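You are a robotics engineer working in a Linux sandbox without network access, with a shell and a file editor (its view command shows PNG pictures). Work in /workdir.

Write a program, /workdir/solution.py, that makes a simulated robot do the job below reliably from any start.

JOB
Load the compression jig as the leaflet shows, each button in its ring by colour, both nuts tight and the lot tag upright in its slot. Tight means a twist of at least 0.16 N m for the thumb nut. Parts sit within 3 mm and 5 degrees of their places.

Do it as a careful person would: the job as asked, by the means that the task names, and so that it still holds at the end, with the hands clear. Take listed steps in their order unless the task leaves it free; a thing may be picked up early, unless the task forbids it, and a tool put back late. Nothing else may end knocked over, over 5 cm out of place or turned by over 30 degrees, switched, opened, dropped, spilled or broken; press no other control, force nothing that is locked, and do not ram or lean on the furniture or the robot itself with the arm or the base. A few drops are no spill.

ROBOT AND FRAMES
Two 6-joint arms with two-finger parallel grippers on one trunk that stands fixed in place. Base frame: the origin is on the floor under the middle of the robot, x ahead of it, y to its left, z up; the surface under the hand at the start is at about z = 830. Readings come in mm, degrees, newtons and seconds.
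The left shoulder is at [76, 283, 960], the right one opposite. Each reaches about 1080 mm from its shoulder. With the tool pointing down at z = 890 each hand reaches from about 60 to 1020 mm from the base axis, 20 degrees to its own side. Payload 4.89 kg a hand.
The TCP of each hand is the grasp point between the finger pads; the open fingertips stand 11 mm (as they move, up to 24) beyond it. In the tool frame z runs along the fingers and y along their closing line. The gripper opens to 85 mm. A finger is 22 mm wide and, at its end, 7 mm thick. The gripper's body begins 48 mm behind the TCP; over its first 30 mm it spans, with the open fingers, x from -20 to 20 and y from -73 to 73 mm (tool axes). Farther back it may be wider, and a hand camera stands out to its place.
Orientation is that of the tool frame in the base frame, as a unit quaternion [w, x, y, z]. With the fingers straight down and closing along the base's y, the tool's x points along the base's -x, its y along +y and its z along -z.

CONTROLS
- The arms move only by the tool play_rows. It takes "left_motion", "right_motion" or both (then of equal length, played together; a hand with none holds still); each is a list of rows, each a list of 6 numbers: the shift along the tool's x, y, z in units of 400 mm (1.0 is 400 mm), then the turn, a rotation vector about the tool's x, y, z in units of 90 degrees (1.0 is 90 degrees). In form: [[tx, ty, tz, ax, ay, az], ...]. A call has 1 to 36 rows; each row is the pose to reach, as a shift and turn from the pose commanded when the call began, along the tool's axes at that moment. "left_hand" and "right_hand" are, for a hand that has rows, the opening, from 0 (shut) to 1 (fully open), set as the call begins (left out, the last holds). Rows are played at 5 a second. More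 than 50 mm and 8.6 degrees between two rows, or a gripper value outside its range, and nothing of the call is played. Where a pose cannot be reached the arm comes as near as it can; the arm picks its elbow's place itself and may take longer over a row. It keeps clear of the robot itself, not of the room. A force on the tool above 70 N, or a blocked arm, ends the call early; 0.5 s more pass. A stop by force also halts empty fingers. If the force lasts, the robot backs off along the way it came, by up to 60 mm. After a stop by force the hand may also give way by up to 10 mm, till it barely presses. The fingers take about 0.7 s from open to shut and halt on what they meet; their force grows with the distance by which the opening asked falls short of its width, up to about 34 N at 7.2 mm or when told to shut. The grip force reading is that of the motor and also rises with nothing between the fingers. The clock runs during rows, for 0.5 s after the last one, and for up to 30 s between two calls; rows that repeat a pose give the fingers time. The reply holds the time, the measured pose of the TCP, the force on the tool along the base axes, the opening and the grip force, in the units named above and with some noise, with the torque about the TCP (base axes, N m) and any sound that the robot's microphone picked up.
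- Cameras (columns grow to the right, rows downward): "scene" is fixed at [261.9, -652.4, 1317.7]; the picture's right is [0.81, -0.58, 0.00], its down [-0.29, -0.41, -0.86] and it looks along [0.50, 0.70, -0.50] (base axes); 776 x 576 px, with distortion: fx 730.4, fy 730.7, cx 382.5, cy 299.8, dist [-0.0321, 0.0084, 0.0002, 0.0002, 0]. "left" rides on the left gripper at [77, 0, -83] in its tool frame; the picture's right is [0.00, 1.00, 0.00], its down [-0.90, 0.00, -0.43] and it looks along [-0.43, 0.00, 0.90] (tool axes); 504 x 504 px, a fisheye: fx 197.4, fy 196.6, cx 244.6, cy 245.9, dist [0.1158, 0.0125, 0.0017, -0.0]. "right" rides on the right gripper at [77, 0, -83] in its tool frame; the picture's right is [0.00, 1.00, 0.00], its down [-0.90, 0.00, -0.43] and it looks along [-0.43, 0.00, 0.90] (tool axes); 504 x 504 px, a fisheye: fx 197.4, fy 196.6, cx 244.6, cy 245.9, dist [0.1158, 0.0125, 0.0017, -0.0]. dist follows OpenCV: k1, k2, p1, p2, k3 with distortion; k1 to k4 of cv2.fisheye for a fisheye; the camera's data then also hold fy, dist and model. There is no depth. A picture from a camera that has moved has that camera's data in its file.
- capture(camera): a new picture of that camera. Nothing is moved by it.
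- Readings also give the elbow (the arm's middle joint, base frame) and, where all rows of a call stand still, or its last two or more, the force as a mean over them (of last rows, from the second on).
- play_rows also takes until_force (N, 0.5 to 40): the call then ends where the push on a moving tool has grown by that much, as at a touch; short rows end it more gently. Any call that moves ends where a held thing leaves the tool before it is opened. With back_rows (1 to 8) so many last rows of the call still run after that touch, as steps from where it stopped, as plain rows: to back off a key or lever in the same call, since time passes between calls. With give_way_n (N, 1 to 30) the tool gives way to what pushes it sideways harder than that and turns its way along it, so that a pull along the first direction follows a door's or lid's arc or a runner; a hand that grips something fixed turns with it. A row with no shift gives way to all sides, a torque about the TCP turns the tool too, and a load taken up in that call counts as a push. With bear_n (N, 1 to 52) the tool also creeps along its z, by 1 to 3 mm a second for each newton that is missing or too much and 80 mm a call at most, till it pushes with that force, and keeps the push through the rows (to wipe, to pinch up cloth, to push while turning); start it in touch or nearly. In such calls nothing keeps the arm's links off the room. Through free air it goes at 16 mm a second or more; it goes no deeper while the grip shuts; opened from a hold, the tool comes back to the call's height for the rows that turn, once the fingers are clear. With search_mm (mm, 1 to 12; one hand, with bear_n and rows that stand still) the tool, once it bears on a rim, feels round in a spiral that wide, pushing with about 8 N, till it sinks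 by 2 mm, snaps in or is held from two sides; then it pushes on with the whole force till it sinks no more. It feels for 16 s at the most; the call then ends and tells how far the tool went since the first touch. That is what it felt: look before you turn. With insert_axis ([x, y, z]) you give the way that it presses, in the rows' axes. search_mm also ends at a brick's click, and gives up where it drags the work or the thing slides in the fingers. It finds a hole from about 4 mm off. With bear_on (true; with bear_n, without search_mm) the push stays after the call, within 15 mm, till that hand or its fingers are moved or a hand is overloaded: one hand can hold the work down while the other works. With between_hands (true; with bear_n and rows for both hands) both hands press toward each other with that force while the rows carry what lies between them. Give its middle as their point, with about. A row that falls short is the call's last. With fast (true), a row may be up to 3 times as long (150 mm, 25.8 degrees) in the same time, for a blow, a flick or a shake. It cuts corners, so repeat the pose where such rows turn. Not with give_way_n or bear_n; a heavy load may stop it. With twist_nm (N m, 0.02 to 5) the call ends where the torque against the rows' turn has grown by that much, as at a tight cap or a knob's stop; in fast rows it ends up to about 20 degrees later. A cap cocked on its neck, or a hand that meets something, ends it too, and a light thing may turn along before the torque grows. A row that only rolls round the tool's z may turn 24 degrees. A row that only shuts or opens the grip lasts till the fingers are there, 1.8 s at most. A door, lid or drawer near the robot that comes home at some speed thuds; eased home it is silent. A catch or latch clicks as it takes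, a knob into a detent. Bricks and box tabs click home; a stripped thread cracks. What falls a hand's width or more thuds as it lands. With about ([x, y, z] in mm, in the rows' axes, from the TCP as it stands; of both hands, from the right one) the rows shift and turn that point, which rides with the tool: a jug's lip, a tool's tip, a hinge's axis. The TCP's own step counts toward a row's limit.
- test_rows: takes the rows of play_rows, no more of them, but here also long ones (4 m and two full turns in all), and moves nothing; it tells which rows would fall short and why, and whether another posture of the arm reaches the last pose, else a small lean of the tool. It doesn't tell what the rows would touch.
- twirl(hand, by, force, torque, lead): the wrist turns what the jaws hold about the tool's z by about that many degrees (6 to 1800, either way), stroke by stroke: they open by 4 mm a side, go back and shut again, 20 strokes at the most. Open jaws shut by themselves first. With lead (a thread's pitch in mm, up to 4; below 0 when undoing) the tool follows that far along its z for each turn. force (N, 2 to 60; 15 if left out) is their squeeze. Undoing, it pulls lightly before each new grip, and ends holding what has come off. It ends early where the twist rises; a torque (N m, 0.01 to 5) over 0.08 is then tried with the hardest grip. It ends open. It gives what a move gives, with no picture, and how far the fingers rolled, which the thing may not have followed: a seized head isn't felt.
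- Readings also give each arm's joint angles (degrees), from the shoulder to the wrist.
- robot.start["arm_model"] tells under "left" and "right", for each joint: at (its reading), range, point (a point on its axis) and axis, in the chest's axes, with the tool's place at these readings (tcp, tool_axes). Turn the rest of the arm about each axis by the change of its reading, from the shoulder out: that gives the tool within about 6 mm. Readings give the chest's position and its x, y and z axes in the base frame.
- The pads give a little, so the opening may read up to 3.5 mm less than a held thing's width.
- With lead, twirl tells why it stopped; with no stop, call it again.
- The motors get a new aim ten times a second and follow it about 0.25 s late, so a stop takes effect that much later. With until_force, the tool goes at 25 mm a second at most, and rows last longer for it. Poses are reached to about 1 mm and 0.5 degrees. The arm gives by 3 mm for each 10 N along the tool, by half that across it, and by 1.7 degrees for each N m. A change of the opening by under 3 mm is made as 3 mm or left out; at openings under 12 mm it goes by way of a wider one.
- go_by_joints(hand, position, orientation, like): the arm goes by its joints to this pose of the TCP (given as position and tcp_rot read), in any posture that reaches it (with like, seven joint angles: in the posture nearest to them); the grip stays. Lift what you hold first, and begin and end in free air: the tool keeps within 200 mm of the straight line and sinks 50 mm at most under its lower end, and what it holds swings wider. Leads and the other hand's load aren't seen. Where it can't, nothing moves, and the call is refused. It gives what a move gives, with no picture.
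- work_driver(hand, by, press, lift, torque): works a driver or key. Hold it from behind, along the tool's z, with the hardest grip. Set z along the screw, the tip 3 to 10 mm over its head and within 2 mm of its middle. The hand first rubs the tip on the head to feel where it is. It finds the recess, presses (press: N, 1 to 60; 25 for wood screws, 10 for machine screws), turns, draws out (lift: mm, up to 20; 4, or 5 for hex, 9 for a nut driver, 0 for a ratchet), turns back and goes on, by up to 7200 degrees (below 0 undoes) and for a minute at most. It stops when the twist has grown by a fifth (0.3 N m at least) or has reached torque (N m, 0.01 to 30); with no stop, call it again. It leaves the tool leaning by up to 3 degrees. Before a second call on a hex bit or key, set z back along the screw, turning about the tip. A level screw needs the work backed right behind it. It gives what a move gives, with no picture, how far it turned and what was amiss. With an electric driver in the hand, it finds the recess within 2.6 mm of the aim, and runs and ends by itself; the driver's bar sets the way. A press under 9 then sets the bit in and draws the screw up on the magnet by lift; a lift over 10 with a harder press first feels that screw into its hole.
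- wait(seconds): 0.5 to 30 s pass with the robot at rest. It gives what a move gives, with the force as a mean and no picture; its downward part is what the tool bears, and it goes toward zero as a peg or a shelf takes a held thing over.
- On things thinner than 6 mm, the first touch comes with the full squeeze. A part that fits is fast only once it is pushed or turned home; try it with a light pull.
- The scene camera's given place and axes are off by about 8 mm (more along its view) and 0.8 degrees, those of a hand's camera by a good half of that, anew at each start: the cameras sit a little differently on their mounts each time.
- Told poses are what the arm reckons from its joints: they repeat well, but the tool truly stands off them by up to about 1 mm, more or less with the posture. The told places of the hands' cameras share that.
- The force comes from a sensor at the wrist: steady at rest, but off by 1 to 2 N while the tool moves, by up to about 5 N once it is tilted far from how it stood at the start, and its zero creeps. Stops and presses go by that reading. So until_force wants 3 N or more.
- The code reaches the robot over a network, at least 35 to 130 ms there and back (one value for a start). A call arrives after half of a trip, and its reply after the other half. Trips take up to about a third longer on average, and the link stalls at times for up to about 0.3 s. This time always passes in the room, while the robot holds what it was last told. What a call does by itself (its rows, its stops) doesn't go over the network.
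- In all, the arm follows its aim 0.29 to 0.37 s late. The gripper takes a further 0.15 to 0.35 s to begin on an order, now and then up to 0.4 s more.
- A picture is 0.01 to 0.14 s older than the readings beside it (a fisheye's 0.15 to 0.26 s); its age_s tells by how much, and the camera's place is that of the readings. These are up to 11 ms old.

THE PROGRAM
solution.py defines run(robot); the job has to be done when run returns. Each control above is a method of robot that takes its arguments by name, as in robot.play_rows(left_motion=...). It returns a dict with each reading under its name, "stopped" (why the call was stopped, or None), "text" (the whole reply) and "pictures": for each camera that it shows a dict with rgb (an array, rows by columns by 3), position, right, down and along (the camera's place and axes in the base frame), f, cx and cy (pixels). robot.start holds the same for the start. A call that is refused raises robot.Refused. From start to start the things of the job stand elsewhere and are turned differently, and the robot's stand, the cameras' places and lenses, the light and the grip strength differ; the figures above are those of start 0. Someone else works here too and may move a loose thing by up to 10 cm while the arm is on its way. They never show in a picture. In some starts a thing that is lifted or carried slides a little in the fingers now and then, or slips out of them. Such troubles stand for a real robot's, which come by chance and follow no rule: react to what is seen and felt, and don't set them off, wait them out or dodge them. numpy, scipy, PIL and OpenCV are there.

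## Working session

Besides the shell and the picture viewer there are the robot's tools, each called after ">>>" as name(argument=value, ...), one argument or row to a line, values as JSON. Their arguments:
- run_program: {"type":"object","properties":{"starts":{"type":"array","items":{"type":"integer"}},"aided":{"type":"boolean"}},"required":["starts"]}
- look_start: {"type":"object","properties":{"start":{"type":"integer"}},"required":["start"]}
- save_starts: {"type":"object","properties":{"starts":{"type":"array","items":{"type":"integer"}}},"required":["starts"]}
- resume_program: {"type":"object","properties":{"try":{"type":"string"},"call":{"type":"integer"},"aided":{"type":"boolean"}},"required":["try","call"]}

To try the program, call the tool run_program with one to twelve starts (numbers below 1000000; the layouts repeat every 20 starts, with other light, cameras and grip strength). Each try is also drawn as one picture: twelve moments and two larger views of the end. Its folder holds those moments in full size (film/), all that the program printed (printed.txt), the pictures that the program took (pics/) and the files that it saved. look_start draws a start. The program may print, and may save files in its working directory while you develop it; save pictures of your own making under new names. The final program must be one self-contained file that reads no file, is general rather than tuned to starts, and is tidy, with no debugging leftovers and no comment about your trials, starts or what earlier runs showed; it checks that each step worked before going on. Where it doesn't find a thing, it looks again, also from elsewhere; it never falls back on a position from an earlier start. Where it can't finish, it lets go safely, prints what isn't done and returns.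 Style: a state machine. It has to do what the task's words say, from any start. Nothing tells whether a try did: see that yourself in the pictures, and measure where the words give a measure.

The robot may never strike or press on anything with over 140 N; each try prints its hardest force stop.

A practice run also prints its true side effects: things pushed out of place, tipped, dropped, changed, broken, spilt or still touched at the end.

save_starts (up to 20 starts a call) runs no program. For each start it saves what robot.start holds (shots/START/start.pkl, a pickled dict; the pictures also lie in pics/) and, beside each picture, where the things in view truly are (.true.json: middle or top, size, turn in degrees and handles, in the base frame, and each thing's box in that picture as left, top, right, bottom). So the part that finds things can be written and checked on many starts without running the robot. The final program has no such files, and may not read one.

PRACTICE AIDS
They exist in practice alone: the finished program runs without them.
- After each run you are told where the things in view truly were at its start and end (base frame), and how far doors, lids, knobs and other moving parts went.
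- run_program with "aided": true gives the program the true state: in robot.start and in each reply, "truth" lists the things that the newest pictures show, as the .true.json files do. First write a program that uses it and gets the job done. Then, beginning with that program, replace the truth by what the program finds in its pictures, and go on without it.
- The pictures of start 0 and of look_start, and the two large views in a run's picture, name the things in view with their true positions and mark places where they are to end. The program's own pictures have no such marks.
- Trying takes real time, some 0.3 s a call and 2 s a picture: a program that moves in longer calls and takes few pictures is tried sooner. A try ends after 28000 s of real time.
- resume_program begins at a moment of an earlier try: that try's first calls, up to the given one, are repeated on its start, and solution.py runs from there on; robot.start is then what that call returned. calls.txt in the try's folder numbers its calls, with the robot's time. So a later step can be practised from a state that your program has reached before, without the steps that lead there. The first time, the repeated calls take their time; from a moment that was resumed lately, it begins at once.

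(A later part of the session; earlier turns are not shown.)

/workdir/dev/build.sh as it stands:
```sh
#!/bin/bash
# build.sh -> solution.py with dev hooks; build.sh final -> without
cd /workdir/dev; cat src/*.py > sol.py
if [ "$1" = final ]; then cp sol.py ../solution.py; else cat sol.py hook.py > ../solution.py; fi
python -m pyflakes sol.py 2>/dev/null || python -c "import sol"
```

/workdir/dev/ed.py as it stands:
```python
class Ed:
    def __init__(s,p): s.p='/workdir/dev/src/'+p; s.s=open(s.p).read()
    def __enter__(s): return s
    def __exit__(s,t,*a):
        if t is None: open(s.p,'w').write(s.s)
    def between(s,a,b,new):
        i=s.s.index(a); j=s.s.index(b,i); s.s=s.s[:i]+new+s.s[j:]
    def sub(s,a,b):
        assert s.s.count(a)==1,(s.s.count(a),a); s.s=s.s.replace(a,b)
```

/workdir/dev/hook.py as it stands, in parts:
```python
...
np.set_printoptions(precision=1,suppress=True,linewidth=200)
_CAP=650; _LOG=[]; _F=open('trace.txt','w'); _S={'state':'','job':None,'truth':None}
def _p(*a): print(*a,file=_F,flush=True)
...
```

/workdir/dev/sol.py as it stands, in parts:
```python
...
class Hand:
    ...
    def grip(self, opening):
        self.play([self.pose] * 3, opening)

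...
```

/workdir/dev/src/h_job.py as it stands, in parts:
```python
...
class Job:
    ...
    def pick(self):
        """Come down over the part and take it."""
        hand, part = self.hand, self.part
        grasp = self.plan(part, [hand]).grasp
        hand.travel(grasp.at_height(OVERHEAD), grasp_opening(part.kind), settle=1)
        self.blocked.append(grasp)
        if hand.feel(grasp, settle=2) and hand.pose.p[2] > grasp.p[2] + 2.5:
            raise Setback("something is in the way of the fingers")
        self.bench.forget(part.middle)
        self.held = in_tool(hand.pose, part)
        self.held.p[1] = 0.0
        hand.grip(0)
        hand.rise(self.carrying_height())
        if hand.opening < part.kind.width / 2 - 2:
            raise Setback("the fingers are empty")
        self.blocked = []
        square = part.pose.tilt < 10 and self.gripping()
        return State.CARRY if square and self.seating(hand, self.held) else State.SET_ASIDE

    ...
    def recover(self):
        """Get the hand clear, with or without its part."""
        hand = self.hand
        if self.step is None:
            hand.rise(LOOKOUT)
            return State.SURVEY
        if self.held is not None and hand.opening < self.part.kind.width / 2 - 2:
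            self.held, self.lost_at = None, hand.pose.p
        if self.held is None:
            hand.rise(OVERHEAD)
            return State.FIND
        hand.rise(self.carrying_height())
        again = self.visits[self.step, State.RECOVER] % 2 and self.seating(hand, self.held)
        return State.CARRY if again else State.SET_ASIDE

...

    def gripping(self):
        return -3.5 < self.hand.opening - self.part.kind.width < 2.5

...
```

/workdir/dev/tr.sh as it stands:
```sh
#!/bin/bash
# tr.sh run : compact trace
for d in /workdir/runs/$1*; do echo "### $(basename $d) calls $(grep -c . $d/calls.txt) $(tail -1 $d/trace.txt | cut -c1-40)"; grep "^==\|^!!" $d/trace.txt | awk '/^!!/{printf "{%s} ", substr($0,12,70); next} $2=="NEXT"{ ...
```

```bash
cd /workdir/dev && python - <<'E'
from ed import Ed
with Ed('h_job.py') as e:
    e.sub("        if hand.opening < part.kind.width / 2 - 2:\n","        if self.empty_handed():\n")
    e.sub("self.held is not None and hand.opening < self.part.kind.width / 2 - 2:","self.held is not None and self.empty_handed():")
    e.sub("    def gripping(self):\n","    def empty_handed(self):\n        return self.hand.opening < 1\n\n    def gripping(self):\n        \"\"\"Whether the fingers stand as far apart as the part is wide.\"\"\"\n")
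    e.sub("        return -3.5 < self.hand.opening - self.part.kind.width < 2.5","        return not self.empty_handed() and -3.5 < self.hand.opening - self.part.kind.width < 2.5")
    e.sub('''        if self.held is not None and self.empty_handed():
''','''        if self.held is not None:
            hand.grip(0)
        if self.held is not None and self.empty_handed():
''')
E
sed -i 's/_CAP=650/_CAP=750/' hook.py; ./build.sh
```

```text
(no output)
```

>>> run_program(
  starts=[66,47,52,55],
  aided=true,
)

```text
start 66: the program ran to its end; ended at 1393 s after 436 calls; force stops 0; side effects: none; picture: runs/020_start66/film.png
truly, at the start (base frame, mm): compression jig middle [780.0, 100.0, 865.0], turned -90.0 degrees; steel spacer middle [870.0, 131.0, 835.0], turned 20.0 degrees; steel spacer middle [629.0, 400.0, 835.0], turned 162.0 degrees; test button middle [834.0, 316.0, 844.0], turned -91.0 degrees; test button middle [778.0, 317.0, 844.0], turned -91.0 degrees; test button middle [664.0, 344.0, 840.0], turned 38.0 degrees; platen middle [753.0, -130.0, 850.0], turned -84.0 degrees; steel spacer middle [899.0, 210.0, 835.0], turned -105.0 degrees; steel spacer middle [603.0, 62.0, 835.0], turned -85.0 degrees; test button middle [756.0, 231.0, 844.0], turned -6.0 degrees; test button middle [809.0, 249.0, 844.0], turned -115.0 degrees; test button middle [802.0, 430.0, 843.0], turned 9.0 degrees; platen middle [841.0, -121.0, 850.0], turned -84.0 degrees; lot tag middle [861.0, -245.0, 859.0], turned 6.0 degrees; thumb nut middle [701.0, -272.0, 842.0], turned 113.0 degrees; thumb nut middle [665.0, -343.0, 838.0], turned -180.0 degrees
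truly, at the end (base frame, mm): compression jig middle [780.0, 100.0, 865.0], turned -90.0 degrees; steel spacer middle [780.0, 34.0, 873.0], turned -50.0 degrees; platen middle [780.0, 99.0, 885.0], turned 90.0 degrees; steel spacer middle [781.0, 34.0, 853.0], turned 55.0 degrees; platen middle [780.0, 99.0, 864.0], turned 90.0 degrees; lot tag middle [735.0, 161.0, 869.0], turned 90.0 degrees; thumb nut middle [780.0, 34.0, 898.0], turned 19.0 degrees; thumb nut middle [780.0, 166.0, 898.0], turned -106.0 degrees; parts board middle [770.0, 317.0, 834.0], turned -91.0 degrees
spacer at -66 mm, 0 mm over the base: stopped in row 3 (left hand): the held thing left the tool; the commanded pose is now the measured one

start 47: the program ran to its end; ended at 1262 s after 388 calls; force stops 0; side effects: none; picture: runs/020_start47/film.png
truly, at the start (base frame, mm): compression jig middle [780.0, 50.0, 865.0], turned -90.0 degrees; steel spacer middle [779.0, 449.0, 835.0], turned -89.0 degrees; steel spacer middle [891.0, 126.0, 835.0], turned 168.0 degrees; test button middle [854.0, 290.0, 844.0], turned -90.0 degrees; test button middle [745.0, 255.0, 844.0], turned -32.0 degrees; test button middle [749.0, 332.0, 844.0], turned 89.0 degrees; platen middle [783.0, -163.0, 850.0], turned -91.0 degrees; steel spacer middle [690.0, 295.0, 840.0], turned -90.0 degrees; steel spacer middle [653.0, 315.0, 835.0], turned -174.0 degrees; test button middle [718.0, 187.0, 844.0], turned 146.0 degrees; test button middle [845.0, 203.0, 844.0], turned -24.0 degrees; test button middle [939.0, 336.0, 836.0], turned 15.0 degrees; platen middle [871.0, -164.0, 850.0], turned -91.0 degrees; lot tag middle [878.0, -289.0, 859.0], turned -1.0 degrees;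 thumb nut middle [679.0, -296.0, 838.0], turned -144.0 degrees; thumb nut middle [771.0, -403.0, 838.0], turned 65.0 degrees
truly, at the end (base frame, mm): compression jig middle [780.0, 50.0, 865.0], turned -90.0 degrees; platen middle [780.0, 50.0, 864.0], turned 90.0 degrees; steel spacer middle [780.0, -16.0, 873.0], turned 151.0 degrees; steel spacer middle [779.0, -16.0, 853.0], turned 126.0 degrees; platen middle [780.0, 50.0, 885.0], turned 90.0 degrees; lot tag middle [734.0, 113.0, 869.0], turned -90.0 degrees; thumb nut middle [780.0, -16.0, 898.0], turned -175.0 degrees; thumb nut middle [780.0, 116.0, 898.0], turned -153.0 degrees; parts board middle [790.0, 290.0, 834.0], turned -90.0 degrees

start 52: the program ran to its end; ended at 1382 s after 437 calls; force stops 0; side effects: none; picture: runs/020_start52/film.png
truly, at the start (base frame, mm): compression jig middle [649.0, -2.0, 865.0], turned 88.0 degrees; steel spacer middle [503.0, 361.0, 835.0], turned 114.0 degrees; steel spacer middle [694.0, 358.0, 839.0], turned 155.0 degrees; test button middle [754.0, 240.0, 844.0], turned -90.0 degrees; test button middle [604.0, 235.0, 844.0], turned 162.0 degrees; test button middle [624.0, 422.0, 836.0], turned 142.0 degrees; platen middle [654.0, -230.0, 850.0], turned -90.0 degrees; steel spacer middle [636.0, 124.0, 839.0], turned -1.0 degrees; steel spacer middle [786.0, 76.0, 835.0], turned -127.0 degrees; test button middle [589.0, 160.0, 842.0], turned 50.0 degrees; test button middle [754.0, 175.0, 844.0], turned -90.0 degrees; test button middle [817.0, 369.0, 836.0], turned 168.0 degrees; platen middle [742.0, -230.0, 850.0], turned -90.0 degrees; lot tag middle [750.0, -355.0, 859.0], turned 0.0 degrees; thumb nut middle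 [536.0, -258.0, 838.0], turned 145.0 degrees; thumb nut middle [722.0, -447.0, 838.0], turned 162.0 degrees
truly, at the end (base frame, mm): compression jig middle [649.0, -2.0, 865.0], turned 88.0 degrees; steel spacer middle [647.0, -68.0, 853.0], turned -98.0 degrees; steel spacer middle [651.0, 64.0, 853.0], turned -13.0 degrees; test button middle [648.0, -38.0, 854.0], turned -2.0 degrees; test button middle [649.0, -2.0, 854.0], turned 170.0 degrees; test button middle [651.0, 34.0, 854.0], turned -101.0 degrees; platen middle [650.0, -2.0, 885.0], turned -92.0 degrees; steel spacer middle [647.0, -68.0, 873.0], turned 0.0 degrees; steel spacer middle [651.0, 63.0, 873.0], turned -89.0 degrees; test button middle [648.0, -38.0, 875.0], turned 77.0 degrees; test button middle [649.0, -2.0, 875.0], turned -2.0 degrees; test button middle [650.0, 34.0, 875.0], turned -153.0 degrees; platen middle [650.0, -2.0, 864.0], turned -92.0 degrees; lot tag middle [693.0, -65.0, 869.0], turned 88.0 degrees; thumb nut middle [651.0, 64.0, 898.0], turned 103.0 degrees; thumb nut middle [647.0, -68.0, 898.0], turned 142.0 degrees
spacer at -66 mm, 0 mm over the base: stopped in row 3 (left hand): the held thing left the tool; the commanded pose is now the measured one
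thumb nut at -66 mm, 41 mm over the base: the fingers are empty

start 55: the program ran to its end; ended at 1425 s after 447 calls; force stops 0; side effects: none; picture: runs/020_start55/film.png
truly, at the start (base frame, mm): compression jig middle [630.0, -50.0, 865.0], turned -90.0 degrees; steel spacer middle [577.0, 203.0, 843.0], turned -176.0 degrees; steel spacer middle [461.0, 239.0, 835.0], turned -14.0 degrees; test button middle [743.0, 209.0, 844.0], turned -110.0 degrees; test button middle [638.0, 200.0, 844.0], turned 127.0 degrees; test button middle [666.0, 274.0, 844.0], turned -135.0 degrees; platen middle [634.0, -288.0, 850.0], turned -94.0 degrees; steel spacer middle [760.0, -19.0, 835.0], turned 89.0 degrees; steel spacer middle [414.0, -78.0, 835.0], turned -1.0 degrees; test button middle [667.0, 134.0, 844.0], turned -86.0 degrees; test button middle [736.0, 64.0, 836.0], turned -25.0 degrees; test button middle [779.0, 301.0, 836.0], turned 92.0 degrees; platen middle [722.0, -295.0, 850.0], turned -94.0 degrees; lot tag middle [720.0, -420.0, 859.0], turned -4.0 degrees; thumb nut middle [407.0, -300.0, 838.0], turned 73.0 degrees; thumb nut middle [648.0, -447.0, 842.0], turned 94.0 degrees
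truly, at the end (base frame, mm): compression jig middle [630.0, -50.0, 865.0], turned -90.0 degrees; steel spacer middle [630.0, 16.0, 873.0], turned -76.0 degrees; platen middle [630.0, -50.0, 864.0], turned 90.0 degrees; steel spacer middle [630.0, -116.0, 853.0], turned 138.0 degrees; steel spacer middle [630.0, -116.0, 873.0], turned 42.0 degrees; test button middle [630.0, -14.0, 875.0], turned 13.0 degrees; test button middle [631.0, -49.0, 875.0], turned -5.0 degrees; test button middle [630.0, -86.0, 875.0], turned -137.0 degrees; platen middle [630.0, -50.0, 885.0], turned 90.0 degrees; lot tag middle [584.0, 12.0, 869.0], turned 90.0 degrees; thumb nut middle [630.0, 16.0, 898.0], turned 106.0 degrees; thumb nut middle [630.0, -116.0, 898.0], turned -145.0 degrees; parts board middle [668.0, -316.0, 840.0], turned -94.0 degrees; parts board middle [655.0, 198.0, 834.0], turned -86.0 degrees
spacer at +66 mm, 20 mm over the base: the fingers are empty
spacer at +66 mm, 20 mm over the base: something is in the way of the fingers
spacer at +66 mm, 20 mm over the base: something is in the way of the fingers
spacer at +66 mm, 20 mm over the base: something is in the way of the fingers
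spacer at +66 mm, 20 mm over the base: something is in the way of the fingers
spacer at +66 mm, 20 mm over the base: something is in the way of the fingers
spacer at +66 mm, 20 mm over the base: something is in the way of the fingers
```

```bash
/workdir/dev/tr.sh 020
```

```text
### 020_start47 calls 388 END cpu 119
Sur | ok | ok | ok | ok | ok | ok | ok | Fin Fin Pic Set ok | ok | ok | ok | ok | Fin Pic Set ok | ok | ok | Fin 
### 020_start52 calls 437 END cpu 122
Sur | Fin Pic {stopped in row 3 (left hand): the held thing left the tool; the comman} Rec ok | Fin Pic Set ok | ok | ok | ok | ok | Fin Pic Set ok | Fin Fin Fin Sea ok | Fin Pic Set ok | ok | ok | ok | Fin Pic {the fingers are empty} Rec ok | Fin Sea ok | ok | Fin 
### 020_start55 calls 447 END cpu 113
Sur | ok | ok | ok | ok | ok | ok | ok | Fin Pic {the fingers are empty} Rec Fin Fin Pic {something is in the way of the fingers} Rec Fin Pic {something is in the way of the fingers} Rec Fin Pic {something is in the way of the fingers} Rec Fin Pic {something is in the way of the fingers} Rec Fin Pic {something is in the way of the fingers} Rec Fin Pic {something is in the way of the fingers} Rec Fin Sea ok | ok | ok | ok | ok | ok | Fin Pic Set ok | ok | Fin 
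### 020_start66 calls 436 END cpu 147
Sur | Fin Pic {stopped in row 3 (left hand): the held thing left the tool; the comman} Rec ok | ok | ok | ok | Fin Pic Set ok | ok | ok | Fin Sea ok | ok | ok | Fin Pic Set ok | ok | Fin Pic Set ok | Fin Pic Set ok | ok | Fin 
```

```bash
cd /workdir && wc -l dev/src/*.py && ls runs | tail -20
```

```text
  117 dev/src/a_geometry.py
  124 dev/src/b_models.py
  234 dev/src/c_vision.py
   97 dev/src/d_find.py
  171 dev/src/e_round.py
  143 dev/src/f_bench.py
  140 dev/src/g_hand.py
  416 dev/src/h_job.py
 1442 total
010_start13
011_start13
012_start13
013_start13
014_start13
015_start13
016_start13
017_start26
017_start27
017_start32
017_start35
018_start25
018_start33
019_start22
019_start46
019_start53
020_start47
020_start52
020_start55
020_start66
```

```bash
cd /workdir && cat dev/src/h_job.py
```

```text
# ----------------------------------------------------------------- the job

class State(Enum):
    SURVEY = auto()
    NEXT = auto()
    FIND = auto()
    SEARCH = auto()
    PICK = auto()
    SET_ASIDE = auto()
    CARRY = auto()
    FIT = auto()
    TIGHTEN = auto()
    UNSCREW = auto()
    CHECK = auto()
    RECOVER = auto()
    FINISH = auto()
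    DONE = auto()


# How often one step may enter a state before the job is given up.
PATIENCE = {State.SURVEY: 3, State.FIND: 40, State.SEARCH: 6, State.PICK: 12, State.CARRY: 14,
            State.UNSCREW: 3, State.RECOVER: 14}


class Job:
    """The state machine; each state is the method of its name and gives the next state."""

    def __init__(self, robot):
        self.robot = robot
        self.hands = [Hand(robot, "left"), Hand(robot, "right")]
        self.hand = self.hands[0]
        self.bench = Bench()
        self.steps = leaflet()
        self.done = []
        self.visits = Counter()
        self.step = None
        self.part = None      # the sighting of the part in work
        self.views = []       # the close views of that part
        self.blocked = []     # grasps that have failed on it
        self.held = None      # its pose in the tool's frame, while it is held
        self.lost_at = None   # where a part was last known to be

    def run(self):
        state = State.SURVEY
        while state is not State.DONE:
            self.visits[self.step, state] += 1
            if self.visits[self.step, state] > PATIENCE.get(state, np.inf):
                print(f"{self.step or 'survey'}: giving up at {state.name}")
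                state = State.FINISH
            try:
                state = getattr(self, state.name.lower())()
            except (Setback, self.robot.Refused) as setback:
                print(f"{self.step or 'survey'}: {setback}")
                state = State.RECOVER

    # The states.

    def survey(self):
        """Look over the bench, calibrate both cameras and take stock."""
        bench = self.bench
        bench.views, ringed = [], []
        for hand in self.hands:
            views, seen = self.sweep(self.use(hand), 50 * (self.visits[None, State.SURVEY] - 1))
            bench.views += views
            ringed += seen
        ringed = sorted(distinct(ringed, 40), key=lambda part: (part.kind is PLATEN, part.middle[0]))
        for hand in reversed(self.hands):
            for part in ringed:
                wanted = not hand.eye.calibrated or part.kind is JIG and bench.jig is None
                if wanted and hand.reaches(Pose.downward(*part.middle[:2], POST_TOP + 40)):
                    self.calibrate_on(self.use(hand), part)
            if not hand.eye.calibrated:
                raise Setback(f"the {hand.name} camera could not be calibrated")
        if bench.jig is None:
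            raise Setback("the jig was not found")
        self.take_stock(bench.views)
        bench.measure()
        return State.NEXT

    def next(self):
        to_do = [step for step in self.steps if step not in self.done]
        if not to_do:
            return State.FINISH
        self.step = to_do[0]
        self.bench.deck = self.step.floor
        self.blocked = []
        return State.FIND

    def find(self):
        """Take a close look at the best sighting of the part that is needed."""
        plans = [(part, self.plan(part, self.hands)) for part in self.bench.stock if self.needed(part)]
        plans = [(part, plan) for part, plan in plans if plan]
        if not plans:
            self.blocked = []
            return State.SEARCH
        guess, plan = max(plans, key=lambda entry: entry[0].score + 0.2 * entry[1].seats)
        plain = guess.score > 0.45 and guess.pose.tilt < 10
        self.views = self.use(plan.hand).look_around(guess.middle, (-50, 50) if plain else (-90, -30, 30, 90))
        self.bench.forget(guess.middle)
        self.part = self.identify(self.views, guess)
        if self.part is None:
            if guess.score > 0.3:
                self.lost_at = guess.middle
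            return State.FIND
        self.bench.note([self.part])
        return State.PICK if self.needed(self.part) and self.plan(self.part, [self.hand]) else State.FIND

    def search(self):
        """Look again for what is missing: first where it was lost, then everywhere."""
        views = []
        if self.lost_at is not None:
            hand = self.use(self.nearest_hands(self.lost_at)[0])
            x, y = min(self.lost_at[0], self.bench.back - 40), self.lost_at[1]
            self.lost_at = None
            for dx, dy, yaw in ((-60, -10, 90), (40, -10, 90), (40, 0, 0), (40, 10, -90), (-60, 10, -90)):
                views.append(hand.look_from((x + dx, y + dy), LOOKOUT - 30, yaw))
        else:
            for hand in self.hands:
                views += self.sweep(self.use(hand), 55 * self.visits[self.step, State.SEARCH] % 160 - 40)[0]
        self.take_stock(views)
        return State.FIND

    def pick(self):
        """Come down over the part and take it."""
        hand, part = self.hand, self.part
        grasp = self.plan(part, [hand]).grasp
        hand.travel(grasp.at_height(OVERHEAD), grasp_opening(part.kind), settle=1)
        self.blocked.append(grasp)
        if hand.feel(grasp, settle=2) and hand.pose.p[2] > grasp.p[2] + 2.5:
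            raise Setback("something is in the way of the fingers")
        self.bench.forget(part.middle)
        self.held = in_tool(hand.pose, part)
        self.held.p[1] = 0.0
        hand.grip(0)
        hand.rise(self.carrying_height())
        if self.empty_handed():
            raise Setback("the fingers are empty")
        self.blocked = []
        square = part.pose.tilt < 10 and self.gripping()
        return State.CARRY if square and self.seating(hand, self.held) else State.SET_ASIDE

    def set_aside(self):
        """Put the held part down, to be taken afresh: flat, and where it can be seated from."""
        hand, kind = self.hand, self.part.kind
        if kind.round:
            spot = self.resting_place()
            lean = np.degrees(np.arctan2(self.held.R[0, 2], -self.held.R[2, 2]))
            tool = Pose.downward(0, 0, 0) @ Pose(R=turn((0, np.clip(lean, -25, 25), 0)))
            goal = tool.shifted(spot.p - UP * kind.rim / 2 - (tool @ self.held).apply((0, 0, -kind.rim / 2)))
        else:
            spot = self.part.pose
            goal = min((pose @ self.held.inverse() for pose in (spot, spot @ HALF_TURN)),
                       key=lambda pose: abs(wrap(pose.yaw - hand.pose.yaw)))
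        hand.travel(goal.at_height(self.carrying_height()), settle=0)
        if not hand.feel(goal.shifted(-5 * UP)):
            raise Setback("the part has not touched down")
        self.let_go()
        self.bench.note([Sighting(kind, spot, 1, self.part.colour)])
        return State.FIND

    def carry(self):
        """Bring the part over its seat, and see how it is held and where the jig is."""
        hand, kind = self.hand, self.part.kind
        hand.travel(self.seating(hand, self.held).at_height(self.carrying_height()))
        view = hand.look()
        if kind is not TAG:
            seen = locate_held(view, kind, self.held)
            self.held = in_tool(view.tool, seen, level=seen.pose.tilt < 12)
            if seen.pose.tilt >= 12:
                return State.SET_ASIDE
        view.cover(view.tool @ self.held, kind)
        if not self.track_jig([view]):
            self.relocate_jig()
        return State.FIT if self.gripping() and self.seating(hand, self.held) else State.SET_ASIDE

    def fit(self):
        """Lower the part into its seat; where it meets a rim, let it find its way in."""
        hand, step = self.hand, self.step
        goal = self.seating(hand, self.held)
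        entry = {BUTTON: step.floor, TAG: SLOT_TOP}.get(step.kind, POST_TOP) - step.floor
        home = NUT_TRAVEL if step.kind is NUT else 0.0
        hand.move(goal.at_height(self.carrying_height()))
        hand.feel(goal.shifted(-4 * UP))
        for options in ({"give_way_n": 3}, {"search_mm": 4}, {"give_way_n": 3}):
            if step.kind is not BUTTON and home + 1.5 < hand.pose.p[2] - goal.p[2] < entry + 8:
                hand.press(8, **options)
                hand.feel(hand.pose.at_height(goal.p[2] - 4))
        short = hand.pose.p[2] - goal.p[2] - home
        if short > (2.5 if step.kind is NUT else 6):
            raise Setback(f"the part stops {short:.0f} mm short of its seat")
        if step.kind is NUT:
            self.held = None
            return State.TIGHTEN
        self.let_go()
        return State.CHECK

    def tighten(self):
        """Run the nut down its post until it takes the full twist."""
        hand = self.hand
        post = hand.pose.p
        for _ in range(5):
            if hand.twirl(720):
                hand.rise(OVERHEAD)
                return State.CHECK
            hand.move(Pose.downward(*post[:2], hand.pose.p[2]))
        print(f"{self.step}: it does not come tight")
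        self.part.pose = (self.bench.jig @ self.step.seat).shifted(NUT_TRAVEL / 2 * UP)
        return State.UNSCREW

    def unscrew(self):
        """Take a nut that has not gone on properly off its post again."""
        hand = self.hand
        grasp = grasp_pose(self.part, 0)
        hand.travel(grasp.at_height(OVERHEAD), grasp_opening(NUT))
        hand.feel(grasp)
        self.held = in_tool(hand.pose, self.part, level=True)
        for _ in range(5):
            hand.twirl(-720)
            if hand.opening < NUT.width + 2:
                return State.RECOVER
            hand.move(grasp.at_height(hand.pose.p[2]))
        self.held = None
        print(f"{self.step}: it does not come off")
        return State.FINISH

    def check(self):
        """See that the part sits where it belongs, and that the buttons beside it still do."""
        bench, step = self.bench, self.step
        self.done.append(step)
        if step.kind is SPACER:
            return State.NEXT  # only the post lets it down this far
        row = [other for other in self.done if other.kind is BUTTON and other.floor == step.floor]
        views = self.hand.look_around(bench.jig.p if step in row else (bench.jig @ step.seat).p, (-40, 40))
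        self.track_jig(views)
        for other in row if step in row else [step]:
            seat = bench.jig @ other.seat
            seen = locate_seated(views, other.kind, seat)
            seen.colour = other.colour
            if seen.score > 0.25:
                right = gap(seen.pose.p, seat.p) < 2.2 and seen.pose.p[2] < seat.p[2] + 3.5 and seen.pose.tilt < 4
            else:
                right = other.colour and button_colour(views, Sighting(BUTTON, seat, 0)) == other.colour
            if not right:
                print(f"{other}: it does not sit right")
                self.done.remove(other)
                if other.kind is NUT and seen.score > 0.25:
                    self.part = seen
                    return State.UNSCREW
                bench.note([Sighting(other.kind, seen.pose, 1, other.colour)])
        return State.NEXT

    def recover(self):
        """Get the hand clear, with or without its part."""
        hand = self.hand
        if self.step is None:
            hand.rise(LOOKOUT)
            return State.SURVEY
        if self.held is not None:
            hand.grip(0)
        if self.held is not None and self.empty_handed():
            self.held, self.lost_at = None, hand.pose.p
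        if self.held is None:
            hand.rise(OVERHEAD)
            return State.FIND
        hand.rise(self.carrying_height())
        again = self.visits[self.step, State.RECOVER] % 2 and self.seating(hand, self.held)
        return State.CARRY if again else State.SET_ASIDE

    def finish(self):
        """Put down what is still held, get the hands clear and tell what is left undone."""
        actions = [self.set_aside] if self.held is not None else []
        for action in actions + [hand.park for hand in self.hands]:
            try:
                action()
            except (Setback, self.robot.Refused) as setback:
                print(f"While clearing away: {setback}")
        for step in self.steps:
            if step not in self.done:
                print(f"Not done: {step}")
        return State.DONE

    # Looking.

    def sweep(self, hand, offset):
        """Views over this hand's half of the bench, and the jig and platens in them."""
        views, ringed = [], []
        rows, places = [500, 690], [470, 310, 150, -10]
        for x in rows:
            for y in places:
                views.append(hand.look_from((x, hand.side * (y + offset)), LOOKOUT, -90 * hand.side))
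                ringed += ringed_parts(views[-1])
            places.reverse()
            farthest = max((part.middle[0] for part in ringed), default=0)
            if len(rows) == 2 and x == rows[-1] and farthest > x + 70:
                rows.append(farthest - 10)
        return views, ringed

    def calibrate_on(self, hand, part):
        x, y, _ = part.middle
        views = [hand.look_from((x + dx, y + dy), OVERHEAD + dz, yaw) for dx, dy, dz, yaw in (
            (0, 0, 0, -85), (0, 0, 0, 0), (0, 0, 0, 85), (-40, 40, 40, 30), (-40, -40, -20, -30))]
        top = BASE_TOP if part.kind is JIG else TRAY + 16
        pose = calibrate(views, part.kind, Pose.level(x, y, top, part.pose.yaw))
        if pose and part.kind is JIG:
            self.bench.jig = face_slot(views, pose)

    def take_stock(self, views):
        bench = self.bench
        ringed = distinct([part for view in views for part in ringed_parts(view)], 40)
        bench.note(part for part in ringed if part.kind is PLATEN and gap(part.middle, bench.jig.p) > 10)
        seats = [(bench.jig @ step.seat).p for step in self.done]
        bench.note(part for part in loose_parts(views, bench.floors_at)
                   if all(gap(part.middle, seat) > 5 for seat in seats))

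    def identify(self, views, guess):
        """What these views show at the place of an earlier sighting."""
        if guess.kind is TAG:
            return identify_tag(views, guess.middle, self.bench.floors_at(guess.middle))
        if guess.kind is PLATEN:
            pose = align(views, PLATEN.outline, guess.pose, (LOOSE, LOOSE, 10, 3, 3, LOOSE), (5, 3, 2, 1.5))
            score = min(support([view], PLATEN.outline, pose) for view in views)
            return Sighting(PLATEN, pose, score) if score > 0.5 else None
        return identify_round(views, guess.middle, self.bench.floors_at(guess.middle), within=12)

    def track_jig(self, views):
        """Whether the jig still stands where it did; several views also follow its creep."""
        bench = self.bench
        for view in views:
            if self.step.floor > BASE_TOP or self.step.kind is TAG:
                view.cover(bench.jig.at_height(max(self.step.floor, POST_TOP - 12)), PLATEN)
        there = support(views, LOADED_JIG.outline, bench.jig, within=1.5) > 0.62
        if there and len(views) > 1:
            bench.jig = align(views, LOADED_JIG.outline, bench.jig, (0.3, 0.3, 0.01, 0.01, 0.01, 0.2), (2, 1.5))
        for view in views:
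            view.covers.clear()
        return there

    def relocate_jig(self):
        """Find the jig again, within a hand's width of where it was."""
        jig = self.bench.jig
        views = [self.hand.look_from(jig.p, LOOKOUT, yaw, opening=None) for yaw in (-60, 60)]
        poses = [jig @ Pose.level(x, y, 0, yaw) for x, y, _ in level_grid((0, 0), 100, 100, 0, 20).reshape(-1, 3)
                 for yaw in range(-30, 31, 4)]
        found = locate(views, LOADED_JIG, poses, 10)
        if found.score < 0.3:
            raise Setback("the jig is not to be seen")
        self.bench.jig = found.pose.at_height(BASE_TOP)

    # Planning and handling.

    def use(self, hand):
        """Work with this hand, the other one being out of its way."""
        for other in self.hands:
            if other is not hand:
                other.park()
        self.hand = hand
        return hand

    def nearest_hands(self, point):
        return sorted(self.hands, key=lambda hand: gap(hand.shoulder, point))

    def needed(self, part):
        return (part.kind, part.colour) == (self.step.kind, self.step.colour)

    def empty_handed(self):
        return self.hand.opening < 1

    def gripping(self):
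        """Whether the fingers stand as far apart as the part is wide."""
        return not self.empty_handed() and -3.5 < self.hand.opening - self.part.kind.width < 2.5

    def carrying_height(self):
        """The TCP's height at which the held part clears the jig."""
        return POST_TOP + 16 + self.part.kind.height + self.held.p[2]

    def seating(self, hand, held):
        """The tool's pose that has a part held like this in its seat, if the hand gets there."""
        seat = self.bench.jig @ self.step.seat
        seats = [Pose(seat.p)] if self.step.kind is NUT else [seat, seat @ HALF_TURN]
        poses = [seat @ held.inverse() for seat in seats]
        lift = (POST_TOP + 16 - self.step.floor) * UP
        poses = [pose for pose in poses if abs(pose.yaw) < YAW_LIMIT and hand.reaches(pose.shifted(lift))]
        return min(poses, key=lambda pose: abs(pose.yaw), default=None)

    def plan(self, part, hands):
        """How one of these hands can take a part, if possible so that it can also seat it."""
        options = [grasp for grasp in grasps(part, self.views, self.bench.tall_things())
                   if not any(gap(grasp.p, failed.p) < 2 and abs(wrap(grasp.yaw - failed.yaw, 180)) < 12
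                              for failed in self.blocked)]
        hands = [hand for hand in self.nearest_hands(part.middle) if hand in hands]
        able = [(hand, grasp) for grasp in options for hand in hands if hand.reaches(grasp.shifted(30 * UP))]
        for hand, grasp in able:
            if self.seating(hand, in_tool(grasp, part, level=True)):
                return Plan(hand, grasp, True)
        return Plan(*able[0], False) if able else None

    def resting_place(self):
        """A clear spot for the held round part, in reach of this hand and of one that can seat it."""
        flat = Sighting(self.part.kind, Pose.level(0, 0, BENCH + self.part.kind.height), 1)
        held = in_tool(grasp_pose(flat, 0), flat)
        fitter = next((hand for hand in [self.hand] + self.hands if self.seating(hand, held)), self.hand)
        for spot in self.bench.clear_spots(flat.kind, self.hand.pose.p):
            over = Pose.downward(*spot.p[:2], OVERHEAD)
            if min(self.hand.spare_reach(over), fitter.spare_reach(over)) > 30:
                return spot
        raise Setback("there is no room to lay the part down")

    def let_go(self):
        hand = self.hand
        hand.grip(self.part.kind.width + 11)
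        self.held = None
        hand.rise(OVERHEAD)


def run(robot):
    Job(robot).run()
```

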